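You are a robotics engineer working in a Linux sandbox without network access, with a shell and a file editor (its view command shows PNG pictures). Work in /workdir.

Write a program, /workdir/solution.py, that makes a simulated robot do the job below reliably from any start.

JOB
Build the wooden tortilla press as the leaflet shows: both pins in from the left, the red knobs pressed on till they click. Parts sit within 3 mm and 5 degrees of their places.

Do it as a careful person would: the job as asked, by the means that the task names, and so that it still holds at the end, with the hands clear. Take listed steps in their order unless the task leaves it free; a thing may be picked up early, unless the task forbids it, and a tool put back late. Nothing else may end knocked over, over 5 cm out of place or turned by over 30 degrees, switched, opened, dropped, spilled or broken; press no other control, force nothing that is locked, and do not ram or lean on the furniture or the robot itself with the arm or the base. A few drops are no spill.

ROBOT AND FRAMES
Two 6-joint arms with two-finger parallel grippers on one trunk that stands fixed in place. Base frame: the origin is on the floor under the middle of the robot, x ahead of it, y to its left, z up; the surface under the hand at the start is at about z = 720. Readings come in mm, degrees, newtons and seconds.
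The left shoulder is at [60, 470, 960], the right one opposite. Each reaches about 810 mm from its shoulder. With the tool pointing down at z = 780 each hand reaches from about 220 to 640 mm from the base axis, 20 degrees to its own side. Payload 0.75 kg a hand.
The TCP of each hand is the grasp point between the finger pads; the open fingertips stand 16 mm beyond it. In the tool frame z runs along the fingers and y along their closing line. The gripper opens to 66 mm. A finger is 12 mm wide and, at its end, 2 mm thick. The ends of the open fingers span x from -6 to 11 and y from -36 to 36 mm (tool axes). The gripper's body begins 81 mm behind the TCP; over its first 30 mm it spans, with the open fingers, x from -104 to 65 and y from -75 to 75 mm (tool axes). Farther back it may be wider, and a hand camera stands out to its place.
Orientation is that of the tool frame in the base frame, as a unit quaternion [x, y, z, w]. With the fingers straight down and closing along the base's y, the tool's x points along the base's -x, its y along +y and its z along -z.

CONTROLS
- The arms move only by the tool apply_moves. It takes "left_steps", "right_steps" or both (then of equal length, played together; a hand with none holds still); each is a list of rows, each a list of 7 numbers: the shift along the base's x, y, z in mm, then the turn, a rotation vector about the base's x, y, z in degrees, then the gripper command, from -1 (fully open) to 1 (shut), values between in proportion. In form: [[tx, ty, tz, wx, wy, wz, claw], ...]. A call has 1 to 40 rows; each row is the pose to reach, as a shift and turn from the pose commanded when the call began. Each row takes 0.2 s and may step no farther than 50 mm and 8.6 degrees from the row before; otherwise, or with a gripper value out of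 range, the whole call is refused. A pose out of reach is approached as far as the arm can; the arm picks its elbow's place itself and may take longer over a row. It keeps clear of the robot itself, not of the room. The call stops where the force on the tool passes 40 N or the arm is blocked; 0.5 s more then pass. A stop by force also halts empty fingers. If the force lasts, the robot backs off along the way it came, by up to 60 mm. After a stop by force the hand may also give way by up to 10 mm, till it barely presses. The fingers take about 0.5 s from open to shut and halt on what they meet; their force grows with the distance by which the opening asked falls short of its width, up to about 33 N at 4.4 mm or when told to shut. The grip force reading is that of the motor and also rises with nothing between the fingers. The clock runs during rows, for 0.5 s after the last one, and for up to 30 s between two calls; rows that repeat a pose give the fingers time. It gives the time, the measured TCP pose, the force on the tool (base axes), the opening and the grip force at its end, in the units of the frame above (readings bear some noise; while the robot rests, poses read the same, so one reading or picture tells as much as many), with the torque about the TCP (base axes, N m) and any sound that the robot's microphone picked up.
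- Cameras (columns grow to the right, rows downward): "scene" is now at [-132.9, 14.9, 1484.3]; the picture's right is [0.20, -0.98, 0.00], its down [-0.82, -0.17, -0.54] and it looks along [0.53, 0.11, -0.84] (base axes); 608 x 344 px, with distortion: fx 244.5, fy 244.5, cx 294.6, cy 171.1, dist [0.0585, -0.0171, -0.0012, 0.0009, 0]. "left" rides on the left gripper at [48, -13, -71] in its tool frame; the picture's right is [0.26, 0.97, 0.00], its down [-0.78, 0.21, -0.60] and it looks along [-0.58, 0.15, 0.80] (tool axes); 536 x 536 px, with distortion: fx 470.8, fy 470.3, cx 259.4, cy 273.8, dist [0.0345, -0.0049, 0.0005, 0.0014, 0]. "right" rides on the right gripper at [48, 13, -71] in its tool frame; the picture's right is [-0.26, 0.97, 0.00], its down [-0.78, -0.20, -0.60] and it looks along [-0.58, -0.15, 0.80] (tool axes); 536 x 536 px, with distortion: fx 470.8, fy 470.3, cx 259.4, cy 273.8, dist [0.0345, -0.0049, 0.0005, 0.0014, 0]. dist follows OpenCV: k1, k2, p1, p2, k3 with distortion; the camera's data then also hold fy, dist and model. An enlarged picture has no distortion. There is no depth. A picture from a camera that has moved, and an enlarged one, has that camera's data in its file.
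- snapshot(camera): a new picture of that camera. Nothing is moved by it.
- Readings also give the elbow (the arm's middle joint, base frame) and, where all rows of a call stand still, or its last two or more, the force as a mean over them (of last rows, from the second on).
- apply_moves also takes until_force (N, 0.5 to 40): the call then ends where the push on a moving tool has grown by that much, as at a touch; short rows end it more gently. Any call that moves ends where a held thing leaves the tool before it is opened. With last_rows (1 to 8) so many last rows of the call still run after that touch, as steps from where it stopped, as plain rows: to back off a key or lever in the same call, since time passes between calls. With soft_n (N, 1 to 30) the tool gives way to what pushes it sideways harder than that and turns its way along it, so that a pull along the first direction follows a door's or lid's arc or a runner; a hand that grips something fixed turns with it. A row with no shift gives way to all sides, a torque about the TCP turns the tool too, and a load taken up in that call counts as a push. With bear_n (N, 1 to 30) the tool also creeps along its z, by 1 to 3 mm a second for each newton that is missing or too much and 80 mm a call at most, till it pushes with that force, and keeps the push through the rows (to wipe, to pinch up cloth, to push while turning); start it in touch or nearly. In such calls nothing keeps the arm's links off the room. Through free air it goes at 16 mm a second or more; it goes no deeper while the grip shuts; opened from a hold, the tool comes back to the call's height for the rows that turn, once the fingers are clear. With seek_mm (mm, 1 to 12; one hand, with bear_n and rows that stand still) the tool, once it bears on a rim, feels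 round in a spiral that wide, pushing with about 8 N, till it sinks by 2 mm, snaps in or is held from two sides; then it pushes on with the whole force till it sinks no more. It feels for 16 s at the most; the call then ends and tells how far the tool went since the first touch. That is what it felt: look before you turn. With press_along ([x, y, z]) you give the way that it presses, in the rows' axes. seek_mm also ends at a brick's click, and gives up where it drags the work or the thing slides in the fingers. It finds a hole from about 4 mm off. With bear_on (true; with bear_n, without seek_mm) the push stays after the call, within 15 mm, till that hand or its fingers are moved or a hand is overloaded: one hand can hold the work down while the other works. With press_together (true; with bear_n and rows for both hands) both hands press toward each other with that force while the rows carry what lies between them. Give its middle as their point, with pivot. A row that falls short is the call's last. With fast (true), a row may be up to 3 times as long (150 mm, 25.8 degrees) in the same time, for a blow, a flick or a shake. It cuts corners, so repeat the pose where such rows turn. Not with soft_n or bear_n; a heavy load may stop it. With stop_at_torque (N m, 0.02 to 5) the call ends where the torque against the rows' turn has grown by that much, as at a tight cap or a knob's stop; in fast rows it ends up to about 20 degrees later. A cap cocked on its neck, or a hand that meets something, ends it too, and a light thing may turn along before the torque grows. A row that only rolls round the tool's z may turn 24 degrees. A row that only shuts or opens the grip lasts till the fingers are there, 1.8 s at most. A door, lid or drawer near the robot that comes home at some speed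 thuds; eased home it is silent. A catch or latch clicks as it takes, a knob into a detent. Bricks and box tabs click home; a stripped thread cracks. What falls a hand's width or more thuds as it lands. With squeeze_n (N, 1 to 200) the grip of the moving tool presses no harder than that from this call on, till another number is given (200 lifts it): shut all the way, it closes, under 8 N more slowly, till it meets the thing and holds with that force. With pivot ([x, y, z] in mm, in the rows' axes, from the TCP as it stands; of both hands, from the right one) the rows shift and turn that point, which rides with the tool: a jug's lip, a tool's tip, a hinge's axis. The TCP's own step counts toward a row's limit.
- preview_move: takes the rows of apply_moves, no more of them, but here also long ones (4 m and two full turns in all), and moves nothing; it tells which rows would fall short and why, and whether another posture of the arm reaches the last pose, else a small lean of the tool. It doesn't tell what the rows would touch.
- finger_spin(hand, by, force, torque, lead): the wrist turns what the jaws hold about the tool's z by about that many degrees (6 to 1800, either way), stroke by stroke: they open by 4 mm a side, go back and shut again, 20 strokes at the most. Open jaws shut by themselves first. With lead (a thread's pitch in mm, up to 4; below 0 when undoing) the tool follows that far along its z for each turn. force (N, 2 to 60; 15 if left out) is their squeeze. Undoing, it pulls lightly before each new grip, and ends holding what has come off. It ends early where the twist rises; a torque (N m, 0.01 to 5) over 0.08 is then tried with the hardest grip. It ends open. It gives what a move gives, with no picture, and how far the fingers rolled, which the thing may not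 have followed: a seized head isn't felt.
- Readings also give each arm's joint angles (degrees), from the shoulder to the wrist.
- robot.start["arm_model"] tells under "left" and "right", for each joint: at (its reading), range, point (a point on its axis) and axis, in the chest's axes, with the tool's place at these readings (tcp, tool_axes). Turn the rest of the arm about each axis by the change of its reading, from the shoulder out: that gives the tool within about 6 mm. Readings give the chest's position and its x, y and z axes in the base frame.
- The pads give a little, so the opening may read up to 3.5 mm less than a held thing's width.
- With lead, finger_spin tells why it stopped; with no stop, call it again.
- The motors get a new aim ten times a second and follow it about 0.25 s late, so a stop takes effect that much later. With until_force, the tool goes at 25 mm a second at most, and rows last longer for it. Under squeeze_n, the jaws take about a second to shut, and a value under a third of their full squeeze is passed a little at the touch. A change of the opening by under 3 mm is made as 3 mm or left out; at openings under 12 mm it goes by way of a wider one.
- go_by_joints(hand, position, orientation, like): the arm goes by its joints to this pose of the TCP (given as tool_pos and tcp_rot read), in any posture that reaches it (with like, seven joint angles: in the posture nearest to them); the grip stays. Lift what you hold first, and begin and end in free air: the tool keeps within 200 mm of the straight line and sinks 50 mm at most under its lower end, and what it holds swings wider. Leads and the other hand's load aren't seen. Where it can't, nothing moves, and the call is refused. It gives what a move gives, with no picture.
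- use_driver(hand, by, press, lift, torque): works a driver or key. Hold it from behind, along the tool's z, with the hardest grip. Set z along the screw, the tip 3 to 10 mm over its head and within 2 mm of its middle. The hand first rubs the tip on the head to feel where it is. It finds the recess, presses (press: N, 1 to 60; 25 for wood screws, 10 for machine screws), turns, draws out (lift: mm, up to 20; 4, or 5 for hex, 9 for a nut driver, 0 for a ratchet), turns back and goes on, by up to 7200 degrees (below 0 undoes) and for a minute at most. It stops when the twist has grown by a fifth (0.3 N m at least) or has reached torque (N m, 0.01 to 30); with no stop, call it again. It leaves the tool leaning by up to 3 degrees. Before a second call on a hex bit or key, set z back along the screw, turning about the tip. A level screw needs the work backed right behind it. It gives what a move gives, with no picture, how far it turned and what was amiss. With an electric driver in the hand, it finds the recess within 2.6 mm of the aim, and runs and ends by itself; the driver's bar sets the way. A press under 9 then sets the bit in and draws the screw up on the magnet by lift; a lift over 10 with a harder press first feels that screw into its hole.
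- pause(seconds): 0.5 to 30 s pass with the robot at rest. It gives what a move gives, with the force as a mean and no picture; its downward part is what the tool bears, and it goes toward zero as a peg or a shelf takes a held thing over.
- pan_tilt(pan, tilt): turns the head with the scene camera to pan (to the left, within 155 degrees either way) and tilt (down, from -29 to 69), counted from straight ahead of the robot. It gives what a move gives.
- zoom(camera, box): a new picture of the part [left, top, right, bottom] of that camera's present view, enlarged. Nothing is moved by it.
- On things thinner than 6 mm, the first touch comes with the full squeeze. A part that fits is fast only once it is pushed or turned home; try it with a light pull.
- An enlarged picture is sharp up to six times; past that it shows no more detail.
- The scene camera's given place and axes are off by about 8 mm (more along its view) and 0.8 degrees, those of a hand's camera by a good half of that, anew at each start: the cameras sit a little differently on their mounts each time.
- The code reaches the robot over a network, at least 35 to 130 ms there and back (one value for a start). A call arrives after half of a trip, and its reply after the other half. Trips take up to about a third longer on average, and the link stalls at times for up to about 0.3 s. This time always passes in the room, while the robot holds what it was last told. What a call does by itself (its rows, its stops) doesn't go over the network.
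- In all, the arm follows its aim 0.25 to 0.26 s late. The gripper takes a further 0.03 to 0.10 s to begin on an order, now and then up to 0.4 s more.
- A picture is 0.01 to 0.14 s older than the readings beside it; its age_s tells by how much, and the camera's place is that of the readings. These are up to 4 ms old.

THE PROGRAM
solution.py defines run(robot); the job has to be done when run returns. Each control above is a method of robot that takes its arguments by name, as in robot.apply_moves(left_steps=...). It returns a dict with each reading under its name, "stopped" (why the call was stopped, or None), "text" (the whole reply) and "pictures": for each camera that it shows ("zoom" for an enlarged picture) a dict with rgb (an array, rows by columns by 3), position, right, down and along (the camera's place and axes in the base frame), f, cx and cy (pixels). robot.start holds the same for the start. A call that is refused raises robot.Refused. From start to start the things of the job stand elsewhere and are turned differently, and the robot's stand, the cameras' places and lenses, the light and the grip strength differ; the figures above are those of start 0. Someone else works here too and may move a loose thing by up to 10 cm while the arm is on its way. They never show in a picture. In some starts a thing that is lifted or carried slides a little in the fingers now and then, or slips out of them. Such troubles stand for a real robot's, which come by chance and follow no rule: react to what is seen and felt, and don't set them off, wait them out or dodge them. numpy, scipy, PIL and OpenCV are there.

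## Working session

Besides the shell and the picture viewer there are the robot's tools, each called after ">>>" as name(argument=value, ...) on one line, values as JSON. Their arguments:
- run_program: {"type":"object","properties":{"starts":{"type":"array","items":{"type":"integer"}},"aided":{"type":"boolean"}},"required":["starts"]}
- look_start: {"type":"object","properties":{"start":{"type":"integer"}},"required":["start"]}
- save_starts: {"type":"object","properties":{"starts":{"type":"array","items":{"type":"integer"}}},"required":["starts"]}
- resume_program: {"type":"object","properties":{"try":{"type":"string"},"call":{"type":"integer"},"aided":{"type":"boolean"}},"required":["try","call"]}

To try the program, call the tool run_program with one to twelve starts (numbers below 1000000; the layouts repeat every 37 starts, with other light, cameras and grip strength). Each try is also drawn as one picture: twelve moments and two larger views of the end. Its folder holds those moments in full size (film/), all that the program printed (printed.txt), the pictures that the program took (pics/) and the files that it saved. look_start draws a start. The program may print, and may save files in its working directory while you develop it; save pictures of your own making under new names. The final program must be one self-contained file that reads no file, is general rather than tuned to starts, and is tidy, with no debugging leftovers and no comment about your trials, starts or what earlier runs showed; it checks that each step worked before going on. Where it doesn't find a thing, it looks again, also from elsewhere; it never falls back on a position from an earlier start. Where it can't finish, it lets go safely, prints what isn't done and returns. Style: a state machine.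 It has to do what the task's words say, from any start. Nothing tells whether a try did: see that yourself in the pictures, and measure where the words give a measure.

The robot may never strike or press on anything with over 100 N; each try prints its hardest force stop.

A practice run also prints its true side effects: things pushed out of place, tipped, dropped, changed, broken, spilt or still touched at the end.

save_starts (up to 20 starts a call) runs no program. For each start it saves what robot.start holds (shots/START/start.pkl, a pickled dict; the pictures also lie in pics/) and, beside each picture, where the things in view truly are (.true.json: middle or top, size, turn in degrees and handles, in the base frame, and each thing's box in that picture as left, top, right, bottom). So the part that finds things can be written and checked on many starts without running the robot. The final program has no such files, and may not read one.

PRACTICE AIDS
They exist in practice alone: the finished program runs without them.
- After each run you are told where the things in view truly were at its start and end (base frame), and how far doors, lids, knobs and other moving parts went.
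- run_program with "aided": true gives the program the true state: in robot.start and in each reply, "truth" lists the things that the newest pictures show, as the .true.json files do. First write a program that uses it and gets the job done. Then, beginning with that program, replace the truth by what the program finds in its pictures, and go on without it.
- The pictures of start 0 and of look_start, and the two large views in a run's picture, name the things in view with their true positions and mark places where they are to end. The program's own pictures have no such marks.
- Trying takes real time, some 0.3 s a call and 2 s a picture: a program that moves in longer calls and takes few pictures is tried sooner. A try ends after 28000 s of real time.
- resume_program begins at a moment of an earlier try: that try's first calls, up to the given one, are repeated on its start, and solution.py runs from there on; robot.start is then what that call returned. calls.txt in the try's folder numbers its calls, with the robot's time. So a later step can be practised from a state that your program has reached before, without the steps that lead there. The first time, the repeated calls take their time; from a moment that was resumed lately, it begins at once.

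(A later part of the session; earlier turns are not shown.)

```bash
cd /workdir; sed -n 450,892p src/h_job.py
```

```text
        usual = [arm for arm in self.rig.arms if arm.name == mating.hand and not arm.held]
        for arms in (usual, [arm for arm in self.rig.arms if not arm.held]):
            for part in parts:
                planner = Planner(self.rig, self.bench, part)
                stocked = any(length(part.at - carry(self.bench.board.pose, place)) < 5 for place in STOCK[part.kind])
                fixed = part.parent is self.base or (stocked and part.kind in ("block", "post", "pin", "knob"))
                picks = planner.stances(arms, part.pose, LIFTS, SKEWS[:1] if fixed else SKEWS, least=0.6)
                places = planner.stances(arms, self.berth(), self.gates())
                options.append((*planner.direct(picks, places, mating.nose, self.way(part.kind)), part))
                if arms is not usual:
                    cost, pick, _ = planner.staged(picks.values(), places.values())
                    options.append((cost + 3, pick, part))
            cost, stance, part = min(options, key=lambda option: option[0])
            if cost < 12:
                break
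        if cost == np.inf:
            for part in parts:
                part.known = False
            raise Trouble(f"no grasp suits the {self.step.kind}")
        return part, stance

    def pick(self):
        """Takes the step's part and lifts it."""
        rig, parts = self.rig, self.locate()
        if not parts:
            raise Trouble(f"no {self.step.kind} is to be found")
        if parts[0].parent is self.base and self.step.kind != "pin" and self.sits(self.step, parts[0], 2):
            self.placed[self.step] = parts[0]
            return State.NEXT_STEP
        part, stance = self.plan(parts)
        planned, arm = part.pose, stance.arm
        self.hover(stance, part)
        self.belief.loosen(part, spread((0.7, 0.7, 0.1), (0.1, 0.1, 1)), pose(part.middle))
        views, shares = self.look(part.middle, width=300)
        if not self.follow_up(views, shares, part) or mismatch(part.kind, planned, part.pose)[0] > 8:
            return State.PICK
        self.reach_in(stance, part, inv(planned) @ stance.tool)
        rig.grip(arm, 0)
        if abs(arm.gap + 1.5 - stance.grasp.width) > 4.5:
            raise Trouble(f"the fingers have missed the {part.kind}")
        self.take(part, stance.grasp.pose)
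        arm.grasp = stance.grasp
        arm.unsettle(1)
        self.exits[arm] = (stance.opening, [shifted(arm.pose, lift) for lift in LIFTS[::-1]])
        self.withdraw()
        return State.MATE if arm.held else State.NEXT_STEP

    def hover(self, stance, part):
        """Takes an open hand to where it stands off from a part, and the other one out of the way."""
        self.arm, self.eyes, stance.arm.opening = stance.arm, [stance.arm], stance.opening
        self.rig.park(self.rig.other(self.arm))
        self.rig.travel(self.arm, stance.tool @ pose(-standoff(part.kind, inv(part.pose) @ stance.tool) * Z))

    def reach_in(self, stance, part, grasp):
        """Puts the open fingers round a part, with the tool at this pose in the part's axes."""
        T, back = part.pose @ grasp, pose(-standoff(part.kind, grasp) * Z)
        self.exits[self.arm] = (stance.opening, [T @ back])
        self.rig.settle(self.arm, T @ back, tolerance=1.5, way=T[:3, 2])
        self.rig.follow(self.arm, T @ pose(-3 * Z), step=7)
        self.rig.settle(self.arm, T)

    def take(self, part, grasp):
        """Notes that the working hand holds a part, with the tool at about this pose in the part's axes."""
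        arm = self.arm
        self.belief.put(part, arm.tool, arm.pose @ inv(grasp), spread((1.8, 0.3, 1.8), (0.7, 2.5, 0.7)), arm.pose @ pose(8 * Z))
        arm.held = part

    def held_grasp(self):
        return Grasp(inv(self.arm.held.local), self.arm.grasp.width)

    def set_aside(self):
        """Sets the held part down on the table, in a pose from which a better grasp can be had."""
        rig, arm, part = self.rig, self.arm, self.arm.held
        planner = Planner(rig, self.bench, part)
        places = planner.stances(rig.arms, self.berth(), self.gates()) if part.kind == self.step.kind else {}
        hold = [Stance(0.0, arm, self.held_grasp(), part.pose, arm.pose, 0.0)]
        rest = planner.staged(hold, places.values())[2] or planner.staged(hold, [])[2]
        if rest is None:
            raise Trouble(f"there is no place to set the {part.kind} down")
        rig.park(rig.other(arm))
        self.eyes, spot = [arm], inv(self.bench.board.pose) @ rest.part
        rig.travel(arm, shifted(rest.tool, LIFTS[0]))
        for height in (LIFTS[0], 10 * Z):
            rig.settle(arm, shifted(self.bench.board.pose @ spot, height) @ inv(part.local), tolerance=1.5)
            self.watch(0)
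        self.exits[arm] = (rest.opening, [shifted(arm.pose, 30 * Z)])
        rig.press({arm: (shifted(self.bench.board.pose @ spot, -3 * Z) @ inv(part.local), FINGERTIP, -Z)}, 0, 2)
        self.release(rest, part, self.bench.board)
        return State.NEXT_STEP

    def mate(self):
        """Carries the held part to its seat, lines it up, presses it in by stages and lets go."""
        rig, step, arm, part = self.rig, self.step, self.arm, self.arm.held
        mating, self.eyes = MATINGS[step.kind], [arm]
        rig.park(rig.other(arm))
        self.watch(0)
        stance = Planner(rig, self.bench, part).stance(arm, self.held_grasp(), self.berth(), self.gates(), least=0.2)
        if stance is None:
            return State.SET_ASIDE
        self.take(part, inv(self.berth()) @ stance.tool)

        def goal(offset):
            """The tool's pose, the nose and the way. A pin is steered by the hole that it has to enter next."""
            ahead = step.guides[np.digitize(offset[1], (79, 51))] if step.kind == "pin" else None
            T = self.seat(step, ahead and [ahead]) @ pose(offset) @ inv(part.local)
            return T, carry(part.local, mating.nose), self.way(step.kind)

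        if step.kind == "knob":
            self.touch_pin(step.guides[0])
        if step.kind == "pin":
            self.back_upright(step, stance)
        if step.kind in SLIDING:
            self.post_watcher(stance)
        rig.travel(arm, goal(mating.gates[0])[0])
        for gate in mating.gates:
            for _ in range(4):
                T, nose, way = goal(gate)
                rig.settle(arm, T, nose, 2.5 if gate is mating.gates[0] else 1.0, way)
                self.exits[arm] = (stance.opening, [goal(mating.gates[0])[0]])
                if not self.watch(0):
                    return State.MATE
                if apart(T, goal(gate)[0])[0] < (8 if gate is mating.gates[0] else 2.0):
                    break
        T, nose, way = goal(mating.gates[-1])
        rig.settle(arm, T, nose, 0.6, way)
        rig.heard = ""
        for depth in mating.stages:
            self.exits[arm] = (stance.opening, [goal(gate)[0] for gate in mating.gates[::-1]])
            if step.kind in SLANTS and depth < SLANTS[step.kind][2] < self.misfit(step, part)[0]:
                self.edge_in()
            self.insert(goal, depth)
            if depth and step.kind in SLIDING:
                rig.settle(arm, *goal(depth * Z)[:2], 0.6, way if depth > 25 else self.way("pin"), free=False)
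        if step.kind == "knob":
            self.snap_knob(part, lambda: goal(0 * Z))
        if step.kind in SLIDING:
            self.trim(stance)
        if step.kind == "pin":
            self.thread(step, part, 0, 1)
        self.placed[step] = part
        self.release(stance, part, self.placed[step.guides[0]] if step.kind == "knob" else self.base)
        if step in self.clicked:
            self.ease_pin(step.guides[0])
        return State.NEXT_STEP

    def edge_in(self):
        """Dips one lower edge of the held part between the uprights, leans on the one beside it, and sinks as it rolls level."""
        rig, arm, part = self.rig, self.arm, self.arm.held
        angle, pivot, height = SLANTS[part.kind]

        def goal(aside, up, slant=angle):
            T = pose(pivot + (0, aside * arm.side, height + up), -slant * arm.side * X) @ pose(-pivot)
            return self.seat(self.step) @ T @ inv(part.local), carry(part.local, pivot)

        rig.follow(arm, goal(-3, 10)[0], step=8)
        rig.settle(arm, *goal(-3, 10), free=False)
        if not self.watch(0.3):
            raise Trouble(f"the {part.kind} has shifted in the fingers")
        for aside, up in ((-3, -0.5), (2.5, -0.5), (2, -4.5)):
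            rig.settle(arm, *goal(aside, up), 0.8, free=False)
        rig.move({arm: arm.line(goal(1, -10, 0)[0], step=5)}, {arm: ()})

    def insert(self, goal, depth):
        """Presses the held part on to a stage. Where it sticks, it is eased back, lined up again and rubbed round."""
        rig, arm, mating = self.rig, self.arm, MATINGS[self.step.kind]
        for radius in (0, 0, 2, 3.5):
            if radius:
                _, nose, way = goal(0 * Z)
                rig.move({arm: arm.circling(nose, way, radius)}, {arm: (nose, 4 * way)})
            short = self.misfit(self.step, arm.held)[0]
            for stop in np.linspace(short, depth, 2 + int(max(short - depth, 0) / mating.stride))[1:]:
                if rig.press({arm: goal(-stop * mating.way)}, 1, 4) > 3:
                    break
            if not self.watch(1):
                raise Trouble(f"the {self.step.kind} has shifted in the fingers")
            short = self.misfit(self.step, arm.held)[0]
            if short < depth + (2.5 if depth else mating.slack):
                return
            T, nose, way = goal(-(short + 1.5) * mating.way)
            rig.move({arm: arm.correction(T, nose, 0.6)}, {arm: (nose, 0 * Z)})
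        raise Trouble(f"the {self.step.kind} does not go in")

    def trim(self, stance):
        """Lets the part lie, looks whether its hole lines up, and slides it along with a fresh pinch till it does."""
        rig, arm, part = self.rig, self.arm, self.arm.held
        offset, grasp, arm.held = inv(self.seat(self.step)) @ part.pose, inv(part.local), None
        for _ in range(4):
            flat = self.seat(self.step) @ pose(offset[:3, 3] * (1, 1, 0), turn_of(offset) * Z)
            self.belief.put(part, self.base, flat, spread((2, 1, 0.15), (0.1, 0.1, 0.8)))
            rig.grip(arm, stance.opening)
            self.look_at_base(carry(part.pose, MATINGS[part.kind].nose), 0.5)
            offset = inv(self.seat(self.step)) @ part.pose
            if abs(offset[0, 3]) < 0.8 and abs(part.local[1, 3]) < 1.8:
                return
            rig.settle(arm, shifted(part.pose @ grasp, 1.5 * Z))
            rig.grip(arm, 0)
            aside = (inv(self.base.pose) @ arm.pose @ inv(grasp))[1, 3]
            rig.settle(arm, shifted(arm.pose, -self.base.pose[:3, :3] @ (offset[0, 3], aside, 0)), tolerance=0.4, free=False)
            offset[:2, 3] = 0
        self.belief.loosen(part, spread((2, 1, 0), (0, 0, 0.8)))

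    def post_watcher(self, stance):
        """The working hand hides the lid or lever as it goes in, so the other hand's camera watches from the side."""
        arm, other, part = self.arm, self.rig.other(self.arm), self.arm.held
        pieces = [*hand_pieces(arm.name, stance.opening), (part.kind, part.local)]
        swept = [(kind, shifted(stance.tool, gate) @ T) for gate in (0 * Z, *self.gates()) for kind, T in pieces]
        spot = carry(self.seat(self.step), 0.6 * MATINGS[part.kind].nose + 12 * Z)
        if other.held:
            return
        other.opening = WIDE_OPEN
        for distance in (270, 330, 400):
            if (T := self.rig.vantage(other, spot, (0.1, -other.side, -0.6), distance, swept)) is not None:
                self.rig.travel(other, T)
                self.eyes = [arm, other]
                return

    def back_upright(self, step, stance):
        """Sets the right fingers against the top of the block or post that a pin enters last, so that it cannot tip."""
        upright = self.placed[step.guides[-1]]
        point = MEETINGS[upright.kind] + (0, SHAPES[upright.kind].skin[:, 1].min(), 10)
        left_hand = [(kind, stance.tool @ T) for kind, T in hand_pieces("left", stance.opening)]
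        self.set_fingers(upright, {self.rig.right: point}, -self.way("pin"), keep_off=left_hand)
        self.loosen_press(1)
        self.eyes = [self.arm]

    def touch_pin(self, step):
        """Sets the left fingers on a pin's head and pushes the pin home; they stay there."""
        self.set_fingers(self.placed[step], {self.rig.left: PIN_HEAD * Y}, self.way("pin"))
        self.push_pin(step)

    def push_pin(self, step):
        """Pushes a pin home with the left fingers, which are on its head."""
        pin, way, arm = self.placed[step], self.way("pin"), self.rig.left
        for _ in range(8):
            short = max(self.misfit(step, pin)[0], 0)
            made = self.shove({arm: min(short + 1.2, 15) * way}, way, 1.5, 5)[arm] @ way
            self.thread(step, pin, min(made, short), 1 + abs(made) / 3)
            self.look_at_base(pin.at, 1.5)
            if self.misfit(step, pin)[0] < 1.3:
                return
        raise Trouble("the pin does not go home")

    def snap_knob(self, knob, goal):
        """Presses knob and pin together, harder and harder, till the knob is heard to take.

        The joints' leads show in the force reading, so they shrink as the force grows.
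        """
        rig, left, right = self.rig, self.rig.left, self.rig.right
        pin, backing, way = self.placed[self.step.guides[0]], left.q, self.way("knob")
        for force in (4, 9, 14, 18, 22, 26, 30, 34):
            T, nose, _ = goal()
            done = rig.move({right: right.correction(T, nose, 3), left: [backing]},
                            {right: (nose, force * way, np.interp(force, (10, 26), (1, 0))), left: (FINGERTIP, -force * way, 0)})
            if "snap" in rig.heard or "click" in rig.heard:
                self.clicked.add(self.step)
                self.belief.put(knob, pin, self.seat(self.step), spread(0.3, 0.4))
                self.placed[self.step], right.held = knob, None
            if self.step in self.clicked or not done:
                break
        rig.move({right: [right.q], left: [left.q]}, {right: (), left: ()})
        self.thread(self.step.guides[0], pin, 0, 1.5)
        if not done and self.step not in self.clicked:
            self.note_exit(left, left.pose, -way)
            self.exits[right] = (None, [shifted(right.pose, -22 * way), shifted(right.pose, 30 * Z - 30 * way)])
            self.loosen_press(4)
            raise Trouble("the push on the knob was stopped")

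    def ease_pin(self, step):
        """The push on its knob may have taken a pin to the end of its play. The left fingers push it back to the middle."""
        pin, way, arm = self.placed[step], self.way("pin"), self.rig.left
        if (surplus := self.misfit(step, pin)[0] - PIN_PLAY / 2) > 0.5:
            self.thread(step, pin, min(self.shove({arm: surplus * way}, way, 0, 3)[arm] @ way, surplus), 1)

    def push_home(self):
        """Pushes a pin, or a knob on its pin, the rest of the way with shut fingers."""
        step, part, right = self.step, self.placed[self.step], self.rig.right
        self.rig.park(right)
        self.touch_pin(step if step.kind == "pin" else step.guides[0])
        if step.kind == "knob" and step not in self.clicked:
            self.rig.heard = ""
            self.set_fingers(part, {right: -KNOB_LENGTH * Y}, self.way("knob"))
            T = shifted(right.pose, self.misfit(step, part)[0] * self.way("knob"))
            self.belief.loosen(part, spread((0.3, 3, 0.3), 1))
            self.snap_knob(part, lambda: (T, FINGERTIP, None))
            self.withdraw(right)
            self.look_at_base(part.at, 1)
        return State.NEXT_STEP

    def let_go(self):
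        """The job cannot be finished: what the hands hold is set down."""
        self.arm = next((arm for arm in self.rig.arms if arm.held), None)
        if self.arm is None:
            return State.RETURN_BASE
        self.set_aside()
        return State.LET_GO

    def return_base(self):
        """Slides the base home with two fingertips on its near face, and nudges it sideways where a bracket is in its way.

        Each nudge leaves more slack for the next decision, and each push that stalls leaves less, so neither goes on for ever.
        """
        rig, bench = self.rig, self.bench
        self.eyes = []
        rig.park(*rig.arms)
        self.look_at_board(0.3)
        if bench.base_is_home:
            return State.TRUE_UP
        if hitch := bench.hitch(self.slack):
            end, aim = hitch
            self.slack, side = max(self.slack + 1, 0), np.sign(bench.base_ends[end, 1] - aim)
            self.nudge(self.base, ((-60, 55)[end], 85 * side, -13), side, lambda: bench.base_ends[end, 1] - aim, 9)
            return State.RETURN_BASE
        # The near edge lies on the table at first. When the base tips on to the board, the fingers have to be set anew.
        edge = bench.base_ends[0, 2]
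        low, height = (True, 8) if edge < -3 else (False, 21)
        points = {arm: np.array([-120, 70 * arm.side, height - edge - BASE_THICKNESS]) for arm in rig.arms}
        self.set_fingers(self.base, points, X, (-bench.along - 110 * low) * X)
        self.eyes, touches = [], dict.fromkeys(points, -np.inf)
        for _ in TRACK:
            before, (stop, ends) = bench.along, bench.course()
            self.slide_base(points, touches, height, stop, ends)
            if low and stop > -130:
                break
            self.look_at_board(0.3)
            stalled = bench.along - before < 0.3 * (stop - before)
            self.slack = min(self.slack, 0) - 1.5 if stalled else 0.0
            slipped = any(abs(carry(inv(self.base.pose) @ arm.pose, FINGERTIP)[1]) > 83 for arm in points)
            if stalled or slipped or bench.base_is_home or bench.hitch(self.slack):
                break
        self.belief.loosen(self.base, spread((1, 1, 2), (0.5, 1, 0.5)))
        return State.RETURN_BASE

    def look_at_board(self, moved):
        """The board is not fixed, and a push on the base may move it."""
        board = self.bench.board
        self.belief.loosen(board, spread((1.3, 1.3, 0), (0, 0, 0.2)))
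        self.rig.look([self.rig.shoot(None, board.at, 560)], [board])
        self.look_at_base(self.base.at, moved)

    def slide_base(self, points, touches, height, stop, ends):
        """Pushes the base on to a stage of its course, with the fingertips at a height.

        `touches` keeps how far each fingertip has ever come in the base's axes; one that is short of that has lost touch.
        """
        board, (near, far) = self.bench.board, ends
        course = pose((stop, (near + far) / 2, 0), (far - near) / 240 / DEGREE * Z) @ pose(-stop * X)
        target = shifted(board.pose @ course @ resting_base(min(stop, -2)), max(stop + 2, 0) * X)
        moves, gaps = {}, {}
        for arm, point in points.items():
            tip = carry(arm.pose, FINGERTIP)
            depth, aside, _ = carry(inv(self.base.pose), tip)
            touches[arm] = max(touches[arm], depth)
            moves[arm], gaps[arm] = carry(target, point) - carry(self.base.pose, point), touches[arm] - depth
            moves[arm][1] += np.clip(aside * arm.side, 56, 74) * arm.side - aside
            moves[arm][2] = board.at[2] + height - tip[2]
        moves = {arm: move + min(gaps[arm] - min(gaps.values()), 6) * X for arm, move in moves.items()}
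        lacking = np.mean([moves[arm] - made for arm, made in self.shove(moves, X, 1.5, 7).items()], axis=0)
        self.belief.put(self.base, board, shifted(target, -lacking[0] * X), spread((2.5, 2.5, 2), (0.5, 1.5, 1)))

    def nudge(self, body, point, side, error, most):
        """Pushes a body sideways at a point on its left (1) or right (-1), as long as that lessens an error."""
        arm, way = self.rig.left if side > 0 else self.rig.right, -side * Y
        self.set_fingers(body, {arm: point}, way)
        errors, made = [np.inf, np.inf], 1.0
        while True:
            if body is self.base:
                self.belief.loosen(body, spread((0.5, 0.5 + made / 2, 1.5), (0.5, 0.7, 0.2 + made / 4)))
            self.look_at_board(0.3 if body is self.base else 2 + made / 2)
            errors.append(side * error())
            if not 0.45 < errors[-1] < errors[-3] - 0.3:
                return
            made = abs(self.shove({arm: min(0.65 * errors[-1], 5) * way}, way, most / 9, most)[arm] @ way)

    def inspect(self):
        """Has a fresh look at the press with the hands clear, starting each part from its place. Gives the shares found."""
        self.eyes = []
        self.rig.park(*self.rig.arms)
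        self.look_at_board(0.3)
        for step, part in self.placed.items():
            self.belief.put(part, part.parent, self.base.pose @ pose(step.place), AFRESH[step.kind], pose(part.middle))
        for _ in range(2):
            _, shares = self.look_at_base(self.base.at + 30 * Z, 1.5)
        return shares

    def true_up(self):
        """The parts have play sideways: brings the pins, the lid with the bar, and the lever over the middle of the base."""
        if LEVER_KNOB not in self.clicked:
            return State.REPORT
        self.inspect()

        def offset(step):
            return self.placed[step].local[1, 3] - step.place[1] - PIN_PLAY / 2 * (step.kind == "pin")

        for step, most in ((HINGE_PIN, 2.0), (LEVER_PIN, 2.0), (BAR, 1.9), (LEVER, 1.6)):
            if abs(offset(step)) < most or self.attempts[step] >= 2 + (step == LEVER):
                continue
            self.attempts[step] += 1
            side = np.sign(offset(step))
            if step == LEVER:
                self.centre_lever()
            elif step == BAR:
                self.nudge(self.placed[LID], (-60, 85 * side, 11), side, lambda: offset(step), 4)
            elif side > 0:
                self.nudge(self.placed[step], PIN_HEAD * Y, side, lambda: offset(step), 4)
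            else:
                self.nudge(self.placed[STEPS[STEPS.index(step) + 1]], -KNOB_LENGTH * Y, side, lambda: offset(step), 4)
            return State.TRUE_UP
        return State.REPORT

    def centre_lever(self):
        """Closes the fingers lightly on the lever with the hand over the middle of the base, which draws it there."""
        lever = self.placed[LEVER]
        planner = Planner(self.rig, self.bench, lever)
        holds = [Grasp(shifted(grasp.pose, -nearer * X), grasp.width, grasp.cost + nearer / 15)
                 for grasp in grasps("lever") if abs(grasp.pose[1, 1]) > 0.9 for nearer in (0, 15, 30)]
        stances = (planner.stance(arm, hold, lever.pose, LIFTS, least=1.0) for arm in self.rig.arms for hold in holds)
        stance = min(filter(None, stances), key=lambda stance: stance.price, default=None)
        if stance is None:
            raise Trouble("the fingers cannot get at the lever")
        grasp = inv(lever.pose) @ stance.tool
        self.hover(stance, lever)
        self.look_at_base(lever.middle, 0.5)
        self.reach_in(stance, lever, grasp)
        self.look_at_base(lever.middle, 0.5)
        self.rig.settle(self.arm, self.base.pose @ pose(LEVER.place) @ grasp, tolerance=0.4, way=Z, free=False)
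        self.rig.grip(self.arm, stance.grasp.width - 1)

    def report(self):
        """Takes the hands clear, has a last look, and says what is not done."""
        shares, undone = self.inspect(), []
        for step in STEPS:
            part, place = self.placed.get(step), self.base.pose @ pose(step.place)
            distance, angle = mismatch(step.kind, part.pose, place) if part and shares.get(part, 1) > 0.5 else (np.inf, np.inf)
            if distance > 3 or angle > 5 or (step.kind == "knob" and step not in self.clicked):
                undone.append(step.name)
        if not self.bench.base_is_home:
            undone.append("base back in its brackets")
        print("Not done: " + ", ".join(undone) if undone else "The tortilla press is built.")
        return State.DONE


def run(robot):
    Job(robot).run()
```

```bash
cd /workdir; cat src/f_bench.py; cat src/g_grasps.py
```

```text
# ------------------------------------------------------------------------------------------------ the things on the table

def turns_about(axis, count):
    return [pose(turn=axis * 360 * k / count) for k in range(count)]


# The rotations that leave a part looking the same, and the directions in a part that can point up when it rests.
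SYMMETRIES = {"block": turns_about(Z, 2), "post": turns_about(Z, 2), "lid": [pose()], "lever": turns_about(X, 2), "base": [pose()],
              "bar": [A @ B for A in turns_about(Z, 2) for B in turns_about(X, 2)], "pin": turns_about(Y, 24), "knob": turns_about(Y, 24)}
UPWARD = {"block": [Z, X, Y, -Z], "post": [Z, X, Y, -Z], "lid": [Z], "lever": [Z, Y], "bar": [Z, Y], "base": [Z],
          "pin": [unit(Z + Y / 14), -Y], "knob": [Z, Y, -Y]}


def resting_poses(kind, up, step):
    """A part at rest on z = 0 with its middle over the origin, in all headings that look different."""
    shape, axis = SHAPES[kind], np.cross(up, Z)
    T = pose(turn=(unit(axis) if axis.any() else X) * np.arccos(up[2]) / DEGREE)
    T[:3, 3] = -np.r_[carry(T, shape.middle)[:2], carry(T, shape.skin)[:, 2].min()]
    period = 360 / sum(np.allclose(carry(S, up), up) for S in SYMMETRIES[kind])
    return [pose(turn=heading * Z) @ T for heading in np.linspace(0, period, int(np.ceil(period / step)), endpoint=False)]


def mismatch(kind, A, B):
    """The distance between the middles of a part at two poses, and the least angle between them."""
    middle = SHAPES[kind].middle
    angles = [np.arccos(np.clip((np.trace((inv(A) @ B @ S)[:3, :3]) - 1) / 2, -1, 1)) for S in SYMMETRIES[kind]]
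    if kind in ("pin", "knob"):
        angles = [np.arccos(np.clip(A[:3, 1] @ B[:3, 1], -1, 1))]
    return length(carry(A, middle) - carry(B, middle)), min(angles) / DEGREE


def distinct(kind, poses, distance, angle, most=7):
    """The first few of the poses that differ from each other by a distance or by an angle."""
    kept = []
    for T in poses:
        if all(np.any(np.greater(mismatch(kind, T, other), (distance, angle))) for other in kept):
            kept.append(T)
        if len(kept) == most:
            break
    return kept


def resting_base(along, tipping=(-145, -112)):
    """The pose of the base, in the board's axes, when its middle is drawn out to `along`.

    It rides on the near brackets with its far edge on the board, and tips on the way till its near edge is on the table.
    """
    if along > -1.2:
        return pose((along, 0, BASE_THICKNESS))
    tilts = -(BRACKET_HEIGHT + BOARD_THICKNESS) / max(-11 - along, 100), BRACKET_HEIGHT / max(241 + along, 100)
    tilt = np.interp(along, tipping, tilts)
    return pose((along, 0, BRACKET_HEIGHT - (along + 126) * tilt), tilt / DEGREE * Y) @ pose(BASE_THICKNESS * Z)


TRACK = (-185, -150, -112, -90, -70, -55, -46, -39, -32, -25, -18, -11, -5, -1.5, -0.5, 0.5)  # the base's stops on its way back
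ASKEW = np.array([-15.0, 4.0])  # how far its near and its far end are aside as it comes up to the far brackets


class Bench:
    """The board, the base and the loose parts, and the search for them."""

    def __init__(self, rig):
        self.belief = belief = rig.belief
        self.rig, self.room = rig, rig.room
        self.board = belief.add(Body("board", rig.room, pose((560, 0, TABLE_Z + BOARD_THICKNESS))), spread((45, 45, 3), (0.2, 0.2, 2)))
        self.base = belief.add(Body("base", self.board, pose(BASE_THICKNESS * Z)), spread((0.8, 0.8, 0.1), (0.05, 0.05, 0.4)))
        for kind in ("leaflet", "shirt"):
            belief.add(Body(kind, self.board))
        self.parts = [belief.add(Body(kind, self.board, pose(place)), spread(1, 1))
                      for kind, places in STOCK.items() for place in places or [(0, 400, 0)]]
        for part in self.parts:
            part.known = False

    @property
    def things(self):
        return [body for body in (self.board, self.base, *self.parts) if body.known]

    @property
    def base_ends(self):
        """The middles of the base's near and far lower edge, in the board's axes."""
        return carry(self.base.local, [(-120, 0, -BASE_THICKNESS), (120, 0, -BASE_THICKNESS)])

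    @property
    def along(self):
        return self.base_ends[:, 0].mean()

    @property
    def base_is_home(self):
        return self.along > -2.5 and self.base_ends[:, 2].max() < 2.5

    def base_corners(self):
        """The side to which the base is turned, and how far its leading and its trailing far corner are between the brackets."""
        corners = carry(self.base.local, [(120, 85, -BASE_THICKNESS), (120, -85, -BASE_THICKNESS)])[:, 0] - BRACKET_END
        return 1 if corners[1] > corners[0] else -1, corners.max(), corners.min()

    def course(self):
        """The next stage of the base's way home: how far along the board, and where its near and far end are to be sideways.

        The far brackets leave a millimetre of play. So the base comes up askew and one corner goes in with room to spare.
        Then it swings straight, its far end bearing on that corner's bracket, while the other corner goes in.
        """
        (side, leading, trailing), ends = self.base_corners(), self.base_ends[:, 1]
        if leading > 1.5 and trailing < 3:
            near, far = side * ends
            swing = min(far - near, 7.5)
            return self.along + 3.5, side * (max(far - swing, -1.5) - np.array([far - near - swing, 0]))
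        stop = next(stop for stop in TRACK if stop >= min(self.along + 2.5, 0))
        most = 0.45 * max(stop - self.along, 1)
        return stop, ends + (side * ASKEW * (trailing < 3) - ends).clip(-most, most)

    def hitch(self, slack):
        """The end of the base (0 near, 1 far) that has to go sideways before the base can slide on, and to where; or None."""
        side, leading, trailing = self.base_corners()
        near, far = side * self.base_ends[:, 1]
        if trailing >= 3 and far < 5:
            return (0, 0.0) if abs(near) > slack + np.interp(self.along, (-25, -5, -1.5, 0), (14, 2.2, 1.3, 0.3)) else None
        if leading > 1.5:
            return (1, -1.5 * side) if far > (2 if trailing > -2.5 else 9) + slack else None
        if leading > -42 and abs(far - ASKEW[1]) > np.interp(leading, (-42, -6), (13, 3.8)) + slack / 2:
            return 1, ASKEW[1] * side
        return (0, ASKEW[0] * side) if leading > -6 and far - near < 10 - slack else None

    def fit(self, views):
        """Fits all that is known, and the fingers that stand apart, to the views. Gives the share of each body's edges found."""
        return self.rig.look(views, self.things + [finger for arm in self.rig.arms if arm.gap > 15 for finger in arm.fingers])

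    def floors(self, spots):
        """The points over these spots on which a thing could rest: the level ones, and those on the press, with its tilt."""
        origins, depth = np.c_[spots, np.full(len(spots), TABLE_Z + 200)], np.full(len(spots), 205.0)
        tilted = np.zeros(len(spots), bool)
        for body in self.things:
            if body.root is self.room:
                back = inv(body.pose)
                reach = SHAPES[body.kind].cast(carry(back, origins), -back[:3, 2])
                tilted, depth = np.where(reach < depth, body.rides_on(self.base), tilted), np.minimum(depth, reach)
        points = origins - np.outer(depth, Z)
        return (points[~tilted], pose()), (points[tilted], pose(turn=turn_of(self.base.pose)))

    def guesses(self, kind, search, centre, radius):
        """Poses in which a part could rest near a point, the most likely first."""
        step, found = 1.6 * search.coarse, []
        inner = list(PATCHES[kind].values())[0].mean(axis=0)
        for (spots, tilt), up in itertools.product(self.floors(grid(centre[:2] - radius, centre[:2] + radius, step)), UPWARD[kind]):
            poses = [tilt @ T for T in resting_poses(kind, up, step / SHAPES[kind].size / DEGREE) if len(spots)]
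            for T in poses:
                if T is poses[0] or length(inner - SHAPES[kind].middle) > 12:
                    shifts = spots[search.tinted(kind, spots + carry(T, inner))]
                if len(shifts):
                    merit = search.rate(kind, T, shifts)[0]
                    found += [(merit[i], shifted(T, shifts[i])) for i in np.argsort(-merit)[:4]]
        return [T for merit, T in sorted(found, key=lambda guess: -guess[0]) if merit > 0.05]

    def overlaps(self, body, T):
        shape = SHAPES[body.kind]
        core = carry(T, (shape.skin + shape.middle) / 2)
        return any(SHAPES[other.kind].gap(carry(inv(other.pose), core)) < 0 for other in self.things if other not in (self.board, body))

    def merit(self, body, views, shares, sight=0.1):
        """How well the views bear out a body's pose, for each view's worth of it that they show, counting at least `sight`."""
        merit, seen = Search(self.belief, views, [body], 1.2).weigh(body, shares.get(body, 0))
        return merit / max(seen, sight)

    def choose(self, body, views, guesses, parent, least):
        """Tries guesses (pose, deviations, their frame) and keeps the best one whose merit for each view is at least `least`."""
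        belief, judge = self.belief, Search(self.belief, views, [body], 1.2)
        saved, best = belief.save(), (0.0, None)
        for T, deviations, frame in guesses:
            belief.put(body, parent, T, deviations, frame)
            counts = np.array(list(belief.fit(views, [body]).values())).reshape(-1, 2)
            merit, seen = judge.weigh(body, counts[:, 0] @ counts[:, 1] / max(counts[:, 0].sum(), 1))
            if merit > max(best[0], least * seen) and seen > 0.3 and not (parent is self.board and self.overlaps(body, body.pose)):
                best = (merit, belief.save())
            belief.restore(saved)
        belief.restore(best[1] or saved)
        for view in views:
            view.pose = view.camera.pose
        return best[1] is not None

    def find_again(self, part, views):
        """Searches the views for a part that is not quite where it was."""
        before, part.known = part.pose, False
        return (self.choose(part, views, [(before, spread(3, 3), pose(part.middle))], part.parent, 0.55)
                or self.find_in_stock(part, views) or self.find(part, views, part.middle, 125))

    def find_in_stock(self, part, views):
        places = [self.board.pose @ pose(place) for place in STOCK[part.kind]]
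        guesses = [(T, spread((0.8, 0.8, 0.3), (0.6, 0.6, 1.5)), T) for T in places if not self.overlaps(part, T)]
        return self.choose(part, views, guesses, self.board, 0.38)

    def find(self, part, views, centre, radius):
        """Searches the views for a part that is not known at present, and tells whether it was found."""
        shape, least = SHAPES[part.kind], 0.68 if part.kind in ("block", "post", "bar", "lid") else 0.58
        coarse, tilt = max(3.0, shape.size / 14), 4 if part.kind == "bar" else 1.5
        poses = self.guesses(part.kind, Search(self.belief, views, (), coarse), centre, radius)
        poses = distinct(part.kind, (T for T in poses if not self.overlaps(part, T)), 3 * coarse, 25)
        flat, leaning = spread((coarse, coarse, 0.6 * tilt), (tilt, tilt, 6)), spread((2 * coarse, 2 * coarse, 8), (12, 12, 9))
        return any(self.choose(part, views, [(T, deviations, pose(carry(T, shape.middle))) for T in poses[:count]], self.board, least)
                   for deviations, count in ((flat, 7), (leaning, 3)))

    def base_guesses(self, views):
        """Poses for the base along the whole track on which it is drawn out, the most likely first."""
        search = Search(self.belief, views, [body for body in self.things if body.rides_on(self.base)], 5.0)
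        asides, guesses = grid((0, -36, 0), (0, 36, 0), 6), []
        track = [*(resting_base(along, (-110, -109)) for along in range(-240, -110, 6)),
                 *(resting_base(along, (-146, -145)) for along in range(-144, 1, 6))]
        for rest, yaw in itertools.product(track, range(-12, 13, 3)):
            T = self.board.pose @ rest @ pose(turn=yaw * Z)
            merit = search.rate("base", T, asides)[0]
            guesses.append((merit.max(), shifted(T, asides[merit.argmax()])))
        return [T for _, T in sorted(guesses, key=lambda guess: -guess[0])]

    def fit_base(self, views, guesses, least):
        """Fits the base from guesses (pose, deviations). Gives the shares of the best fit if it shows enough of its edges."""
        saved, best = self.belief.save(), (least, None, None)
        for T, deviations in guesses:
            self.belief.put(self.base, self.board, T, deviations)
            shares = self.fit(views)
            if shares.get(self.base, 0) > best[0]:
                best = (shares[self.base] + 0.03, shares, self.belief.save())
            self.belief.restore(saved)
        self.belief.restore(best[2] or saved)
        return best[1]

    def find_base(self, views):
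        """Searches the views for the base, first near where it was. Gives the shares of the fit."""
        near = [(self.base.pose, scale * spread((1, 1.3, 0.3), (0.4, 0.3, 0.5))) for scale in (0.5, 3, 8)]
        shares = (self.fit_base(views, near, 0.6)
                  or self.fit_base(views, [(T, spread((4, 4, 2), (1, 2.5, 2))) for T in self.base_guesses(views)[:4]], 0.72))
        if not shares:
            raise Trouble("the base is not to be seen")
        return shares

    def find_in_hand(self, arm, views, shares):
        """Searches the views for a better pose of a part that may have slid or swung in the fingers. Tells whether it is seen."""
        part, pads, found = arm.held, arm.pose @ pose(FINGERTIP - 6 * Z), []
        search, slides = Search(self.belief, views, [part], 2.5), grid((-32, 0, -20), (32, 0, 32), 4) @ pads[:3, :3].T
        for swing in range(-90, 91, 6):
            T = pads @ pose(turn=swing * Y) @ inv(pads) @ part.pose
            merit = search.rate(part.kind, T, slides)[0]
            found += [(merit[i], shifted(T, slides[i])) for i in np.argsort(-merit)[:3]]
        pinched = [T for _, T in sorted(found, key=lambda guess: -guess[0]) if SHAPES[part.kind].gap((inv(T) @ pads)[None, :3, 3]) < 8]
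        guesses = [(T, spread((2.5, 0.4, 2.5), (0.8, 3.5, 0.8)), pads) for T in [part.pose, *distinct(part.kind, pinched, 7, 10)[:3]]]
        present = self.merit(part, views, shares)
        return self.choose(part, views, guesses, arm.tool, max(0.3, present + 0.08)) or present > 0.3 or shares.get(part, 0) > 0.5


# ------------------------------------------------------------------------------------------------ planning grasps

# Where a part can be pinched: the closing axis, the width, the point between the pads, and how poor a hold that is.
GRIPS = {"block": [(X, 32, (0, 0, 28), 0), (Y, 22, (0, 0, 28), 0.5), (Z, 58, (0, 0, 15), 3), (X, 32, (0, 0, 8), 6), (Y, 22, (0, 0, 8), 6)],
         "post": [(X, 32, (0, 0, 52), 0), (Y, 30, (0, 0, 48), 0.3)],
         "lid": [(Y, 40, (-11, 0, 29), 0)],
         "bar": [(Y, 32, (0, 0, 0), 0), (Y, 32, (22, 0, 0), 1.5), (Y, 32, (42, 0, 0), 6), (Z, 14, (0, 0, 0), 1)],
         "lever": [(Y, 24, (0, 0, 0), 0), (Z, 24, (0, 0, 0), 1)],
         "pin": [(X, 22, (0, 8, 0), 0), (X, 10, (0, -25, 0), 2)],
         "knob": [(X, 22, (0, -10, 0), 0), (Y, 19, (0, -9.5, 0), 2)]}
# A loose part may be met a little askew, so that the jaws turn it as they shut: the tool's turns about the vertical and
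# about its own x, and their cost.
SKEWS = [(0, 0, 0), *((sign * yaw, sign * tilt, cost) for yaw, tilt, cost in ((15, 0, 2.5), (30, 0, 6), (0, 10, 4)) for sign in (1, -1))]
# The tool's angles round the closing axis, and their cost. Those in between serve at the edge of the reach.
ANGLES = [*((angle, 0) for angle in range(0, 360, 15)), *((angle + more, 3) for angle in range(45, 360, 90) for more in (-6, 6))]
LIFTS = [40 * Z, 18 * Z]


class Grasp:
    """The tool's pose in a part's axes, the width between the pads, and how poor a hold it is."""

    def __init__(self, T, width, cost=0.0, family=None):
        self.pose, self.width, self.cost, self.family = T, width, cost, family


@functools.cache
def grasps(kind):
    found, seen = [], set()
    for (across, width, point, cost), sign, (angle, extra) in itertools.product(GRIPS[kind], (1, -1), ANGLES):
        T, along = pose(point), carry(pose(turn=angle * across), np.roll(across, 1))
        T[:3, :3] = np.c_[np.cross(sign * across, along), sign * across, along]
        family = min(tuple((S @ T).round(2).ravel()) for S in SYMMETRIES[kind])
        if family not in seen:
            seen.add(family)
            found += [Grasp(T @ pose(depth * Z - FINGERTIP), width, cost + extra + (11 - depth) / 5, family) for depth in (11, 8, 5.5, 3.5, 1.5)]
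    return found


def standoff(kind, T):
    """How far the tool, at the pose T in a part's axes, has to draw back for the fingers to be well clear of the part."""
    points = carry(inv(T), SHAPES[kind].skin)
    return max(35.0, FINGERTIP[2] + 12 - points[np.abs(points[:, 0] - FINGERTIP[0]) < 20, 2].min(initial=0))


class Stance(NamedTuple):
    """An arm at a part: the part's pose, the tool's pose, and how wide the jaws can open there."""
    cost: float
    arm: Arm
    grasp: Grasp
    part: np.ndarray
    tool: np.ndarray
    opening: float

    @property
    def price(self):
        return self.cost + self.grasp.cost


class Planner:
    """Finds grasps that suit a part both where it lies and where it has to go."""

    def __init__(self, rig, bench, part):
        self.bench, self.part, self.kind = bench, part, part.kind
        self.clutter = rig.clutter([part, *(arm.tool for arm in rig.arms)])
        self.itself = Cluster([(part.kind, np.eye(4))])

    @staticmethod
    def effort(arm, T, offsets):
        lean = np.arccos(np.clip(-T[2, 2], -1, 1)) / DEGREE
        if lean > 72 or (strain := arm.strain(T)) == np.inf:
            return np.inf
        return (strain + arm.strain(shifted(T, offsets[0]))) / 2 + (lean / 50) ** 2

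    def stance(self, arm, grasp, T, offsets, skews=SKEWS[:1], least=1.8):
        """The best way to have the part at the pose T, or at one that looks the same, and to carry it by the offsets."""
        options, best = [], None
        for S, (yaw, tilt, penalty) in itertools.product(SYMMETRIES[self.kind], skews):
            askew = grasp.pose @ pose(10 * Z, yaw * (T @ S @ grasp.pose)[2, :3] + tilt * X) @ pose(-10 * Z)
            options.append((penalty + self.effort(arm, T @ S @ askew, offsets), T @ S, askew))
        for cost, part, askew in sorted(options, key=lambda option: option[0])[:8]:
            tool, back = part @ askew, standoff(self.kind, askew)
            if cost >= (best.cost if best else np.inf) or arm.strain(tool @ pose(-back * Z)) == np.inf:
                continue
            for play in (14, 8) if np.allclose(askew, grasp.pose) else (30, 20):
                opening = min(grasp.width + play, WIDE_OPEN)
                opened, shut = empty_hand(arm.name, opening), empty_hand(arm.name, grasp.width)
                checks = [(self.clutter, opened, tool), (self.itself, opened, askew),
                          *((self.clutter, opened, tool @ pose(-share * back * Z)) for share in (0.4, 1)),
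                          *((self.clutter, shut, shifted(tool, offset)) for offset in (0 * Z, *offsets))]
                room = 30.0
                for cluster, hand, where in checks:
                    room = min(room, cluster.clearance(hand, where)) if room >= least else room
                total = cost + 0.6 * max(6 - room, 0) + 2 * max(2 - room, 0)
                if room >= least and total < (best.cost if best else np.inf):
                    best = Stance(total, arm, grasp, part, tool, opening)
        return best

    def stances(self, arms, T, offsets, skews=SKEWS[:1], least=1.8):
        found = (self.stance(arm, grasp, T, offsets, skews, least) for arm in arms for grasp in grasps(self.kind))
        return {(stance.arm, stance.grasp): stance for stance in found if stance}

    @staticmethod
    def blindness(stance, nose, way):
        """How badly the hand's camera sees the part's nose go in."""
        camera = stance.tool @ stance.arm.camera.local
        sight = unit(carry(stance.part, nose) - camera[:3, 3])
        return 2 * max(abs(sight @ way) - 0.6, 0) + 4 * (sight @ camera[:3, 2] < 0.87)

    def direct(self, picks, places, nose, way):
        """The cost and the stance at the pick of the best grasp that serves at both ends."""
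        options = [(pick.price + places[key].cost + self.blindness(places[key], nose, way), pick)
                   for key, pick in picks.items() if key in places]
        return min(options, key=lambda option: option[0], default=(np.inf, None))

    def rests(self):
        """Poses in which the part could wait for another grasp, where it came from or on the table, and how poor each is."""
        board, rolls = self.bench.board, self.kind in ("pin", "knob")
        for T in (board.pose @ pose(place) for place in STOCK[self.kind] if self.kind not in ("block", "post")):
            if not self.bench.overlaps(self.part, T):
                yield T, 0.0
        for (x, y), up in itertools.product(((350, 190), (350, -190), (340, 330), (340, -330)), UPWARD[self.kind]):
            for T in resting_poses(self.kind, up, 30):
                penalty = carry(T, SHAPES[self.kind].middle)[2] / 20 + (4 if rolls and up[2] else 0)
                T = shifted(T, (x, y + board.at[1], board.at[2] - BOARD_THICKNESS))
                if self.clutter.clearance(self.itself, shifted(T, 12 * Z)) > 10:
                    yield T, penalty

    def staged(self, picks, places):
        """The best way by a rest on the table: its cost, the stance at the pick and the stance at the rest."""
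        def families(stances):
            found = {}
            for stance in sorted(stances, key=lambda stance: stance.price):
                found.setdefault((stance.arm, stance.grasp.family), []).append(stance)
            return list(found.values())[:24]

        def legs(groups, T):
            variants = [T @ S for S in SYMMETRIES[self.kind][::max(1, len(SYMMETRIES[self.kind]) // 8)]]
            efforts = [min(self.effort(group[0].arm, V @ group[0].grasp.pose, LIFTS) for V in variants) for group in groups]
            return sorted(((group[0].price + effort, group) for group, effort in zip(groups, efforts)), key=lambda leg: leg[0])

        def checked(options, T):
            for stance in (stance for cost, group in options[:8] if cost < np.inf for stance in group):
                if rest := self.stance(stance.arm, stance.grasp, T, LIFTS):
                    return stance.price + rest.cost, stance, rest
            return np.inf, None, None

        picks, places, best = families(picks), families(places), (np.inf, None, None)
        options = []
        for T, penalty in self.rests():
            if picks and (first := legs(picks, T))[0][0] < np.inf:
                second = legs(places, T)
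                options.append((penalty + first[0][0] + (second[0][0] if places else 0), penalty, T, first, second))
        for least, penalty, T, first, second in sorted(options, key=lambda option: option[0]):
            if least >= best[0]:
                break
            cost, pick, rest = checked(first, T)
            cost += penalty + (checked(second, T)[0] if places else 0)
            best = min(best, (cost, pick, rest), key=lambda option: option[0])
        return best


def touching(rig, arm, body, point, way, ahead=0 * X, keep_off=()):
    """A tool pose in which the shut fingers touch a body near a point, ready to push along `way` and to go on by `ahead`."""
    hand, target = empty_hand(arm.name, 0), Cluster([(body.kind, body.pose)])
    tools, options, best = [arm.tool for arm in rig.arms], [], (np.inf, None)
    clutter, fixed = rig.clutter(tools, keep_off, body), rig.clutter([*tools, body])
    for heading, lean, roll in itertools.product(range(0, 360, 15), (10, 14, 18, 24, 32, 45, 58), range(0, 360, 15)):
        rotation = pointing(heading, lean, roll)
        T = shifted(rotation, point - carry(rotation, FINGERTIP))
        if (square := rotation[:3, 2] @ way) > -0.13 and (strain := arm.strain(T)) < np.inf:
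            options.append(((strain + arm.strain(shifted(T, ahead))) / 2 + 4 * (1 - square), T))
    for cost, T in sorted(options, key=lambda option: option[0]):
        if cost >= best[0]:
            break
        back = 0.0
        while back < 15 and (gap := target.clearance(hand, shifted(T, -back * way))) < -0.2:
            back -= gap
        T = shifted(T, -back * way)
        room = min([clutter.clearance(hand, T), *(fixed.clearance(hand, shifted(T, ahead * k / 5)) for k in range(1, 6) if ahead.any())])
        if back < 15 and room > 0.5 and clutter.clearance(hand, shifted(T, -6 * way)) > -1:
            best = min(best, (cost + back / 4 + 0.6 * max(8 - room, 0), T), key=lambda option: option[0])
    if best[1] is None:
        raise Trouble(f"the {arm.name} fingers cannot get at the {body.kind}")
    return best[1]
```

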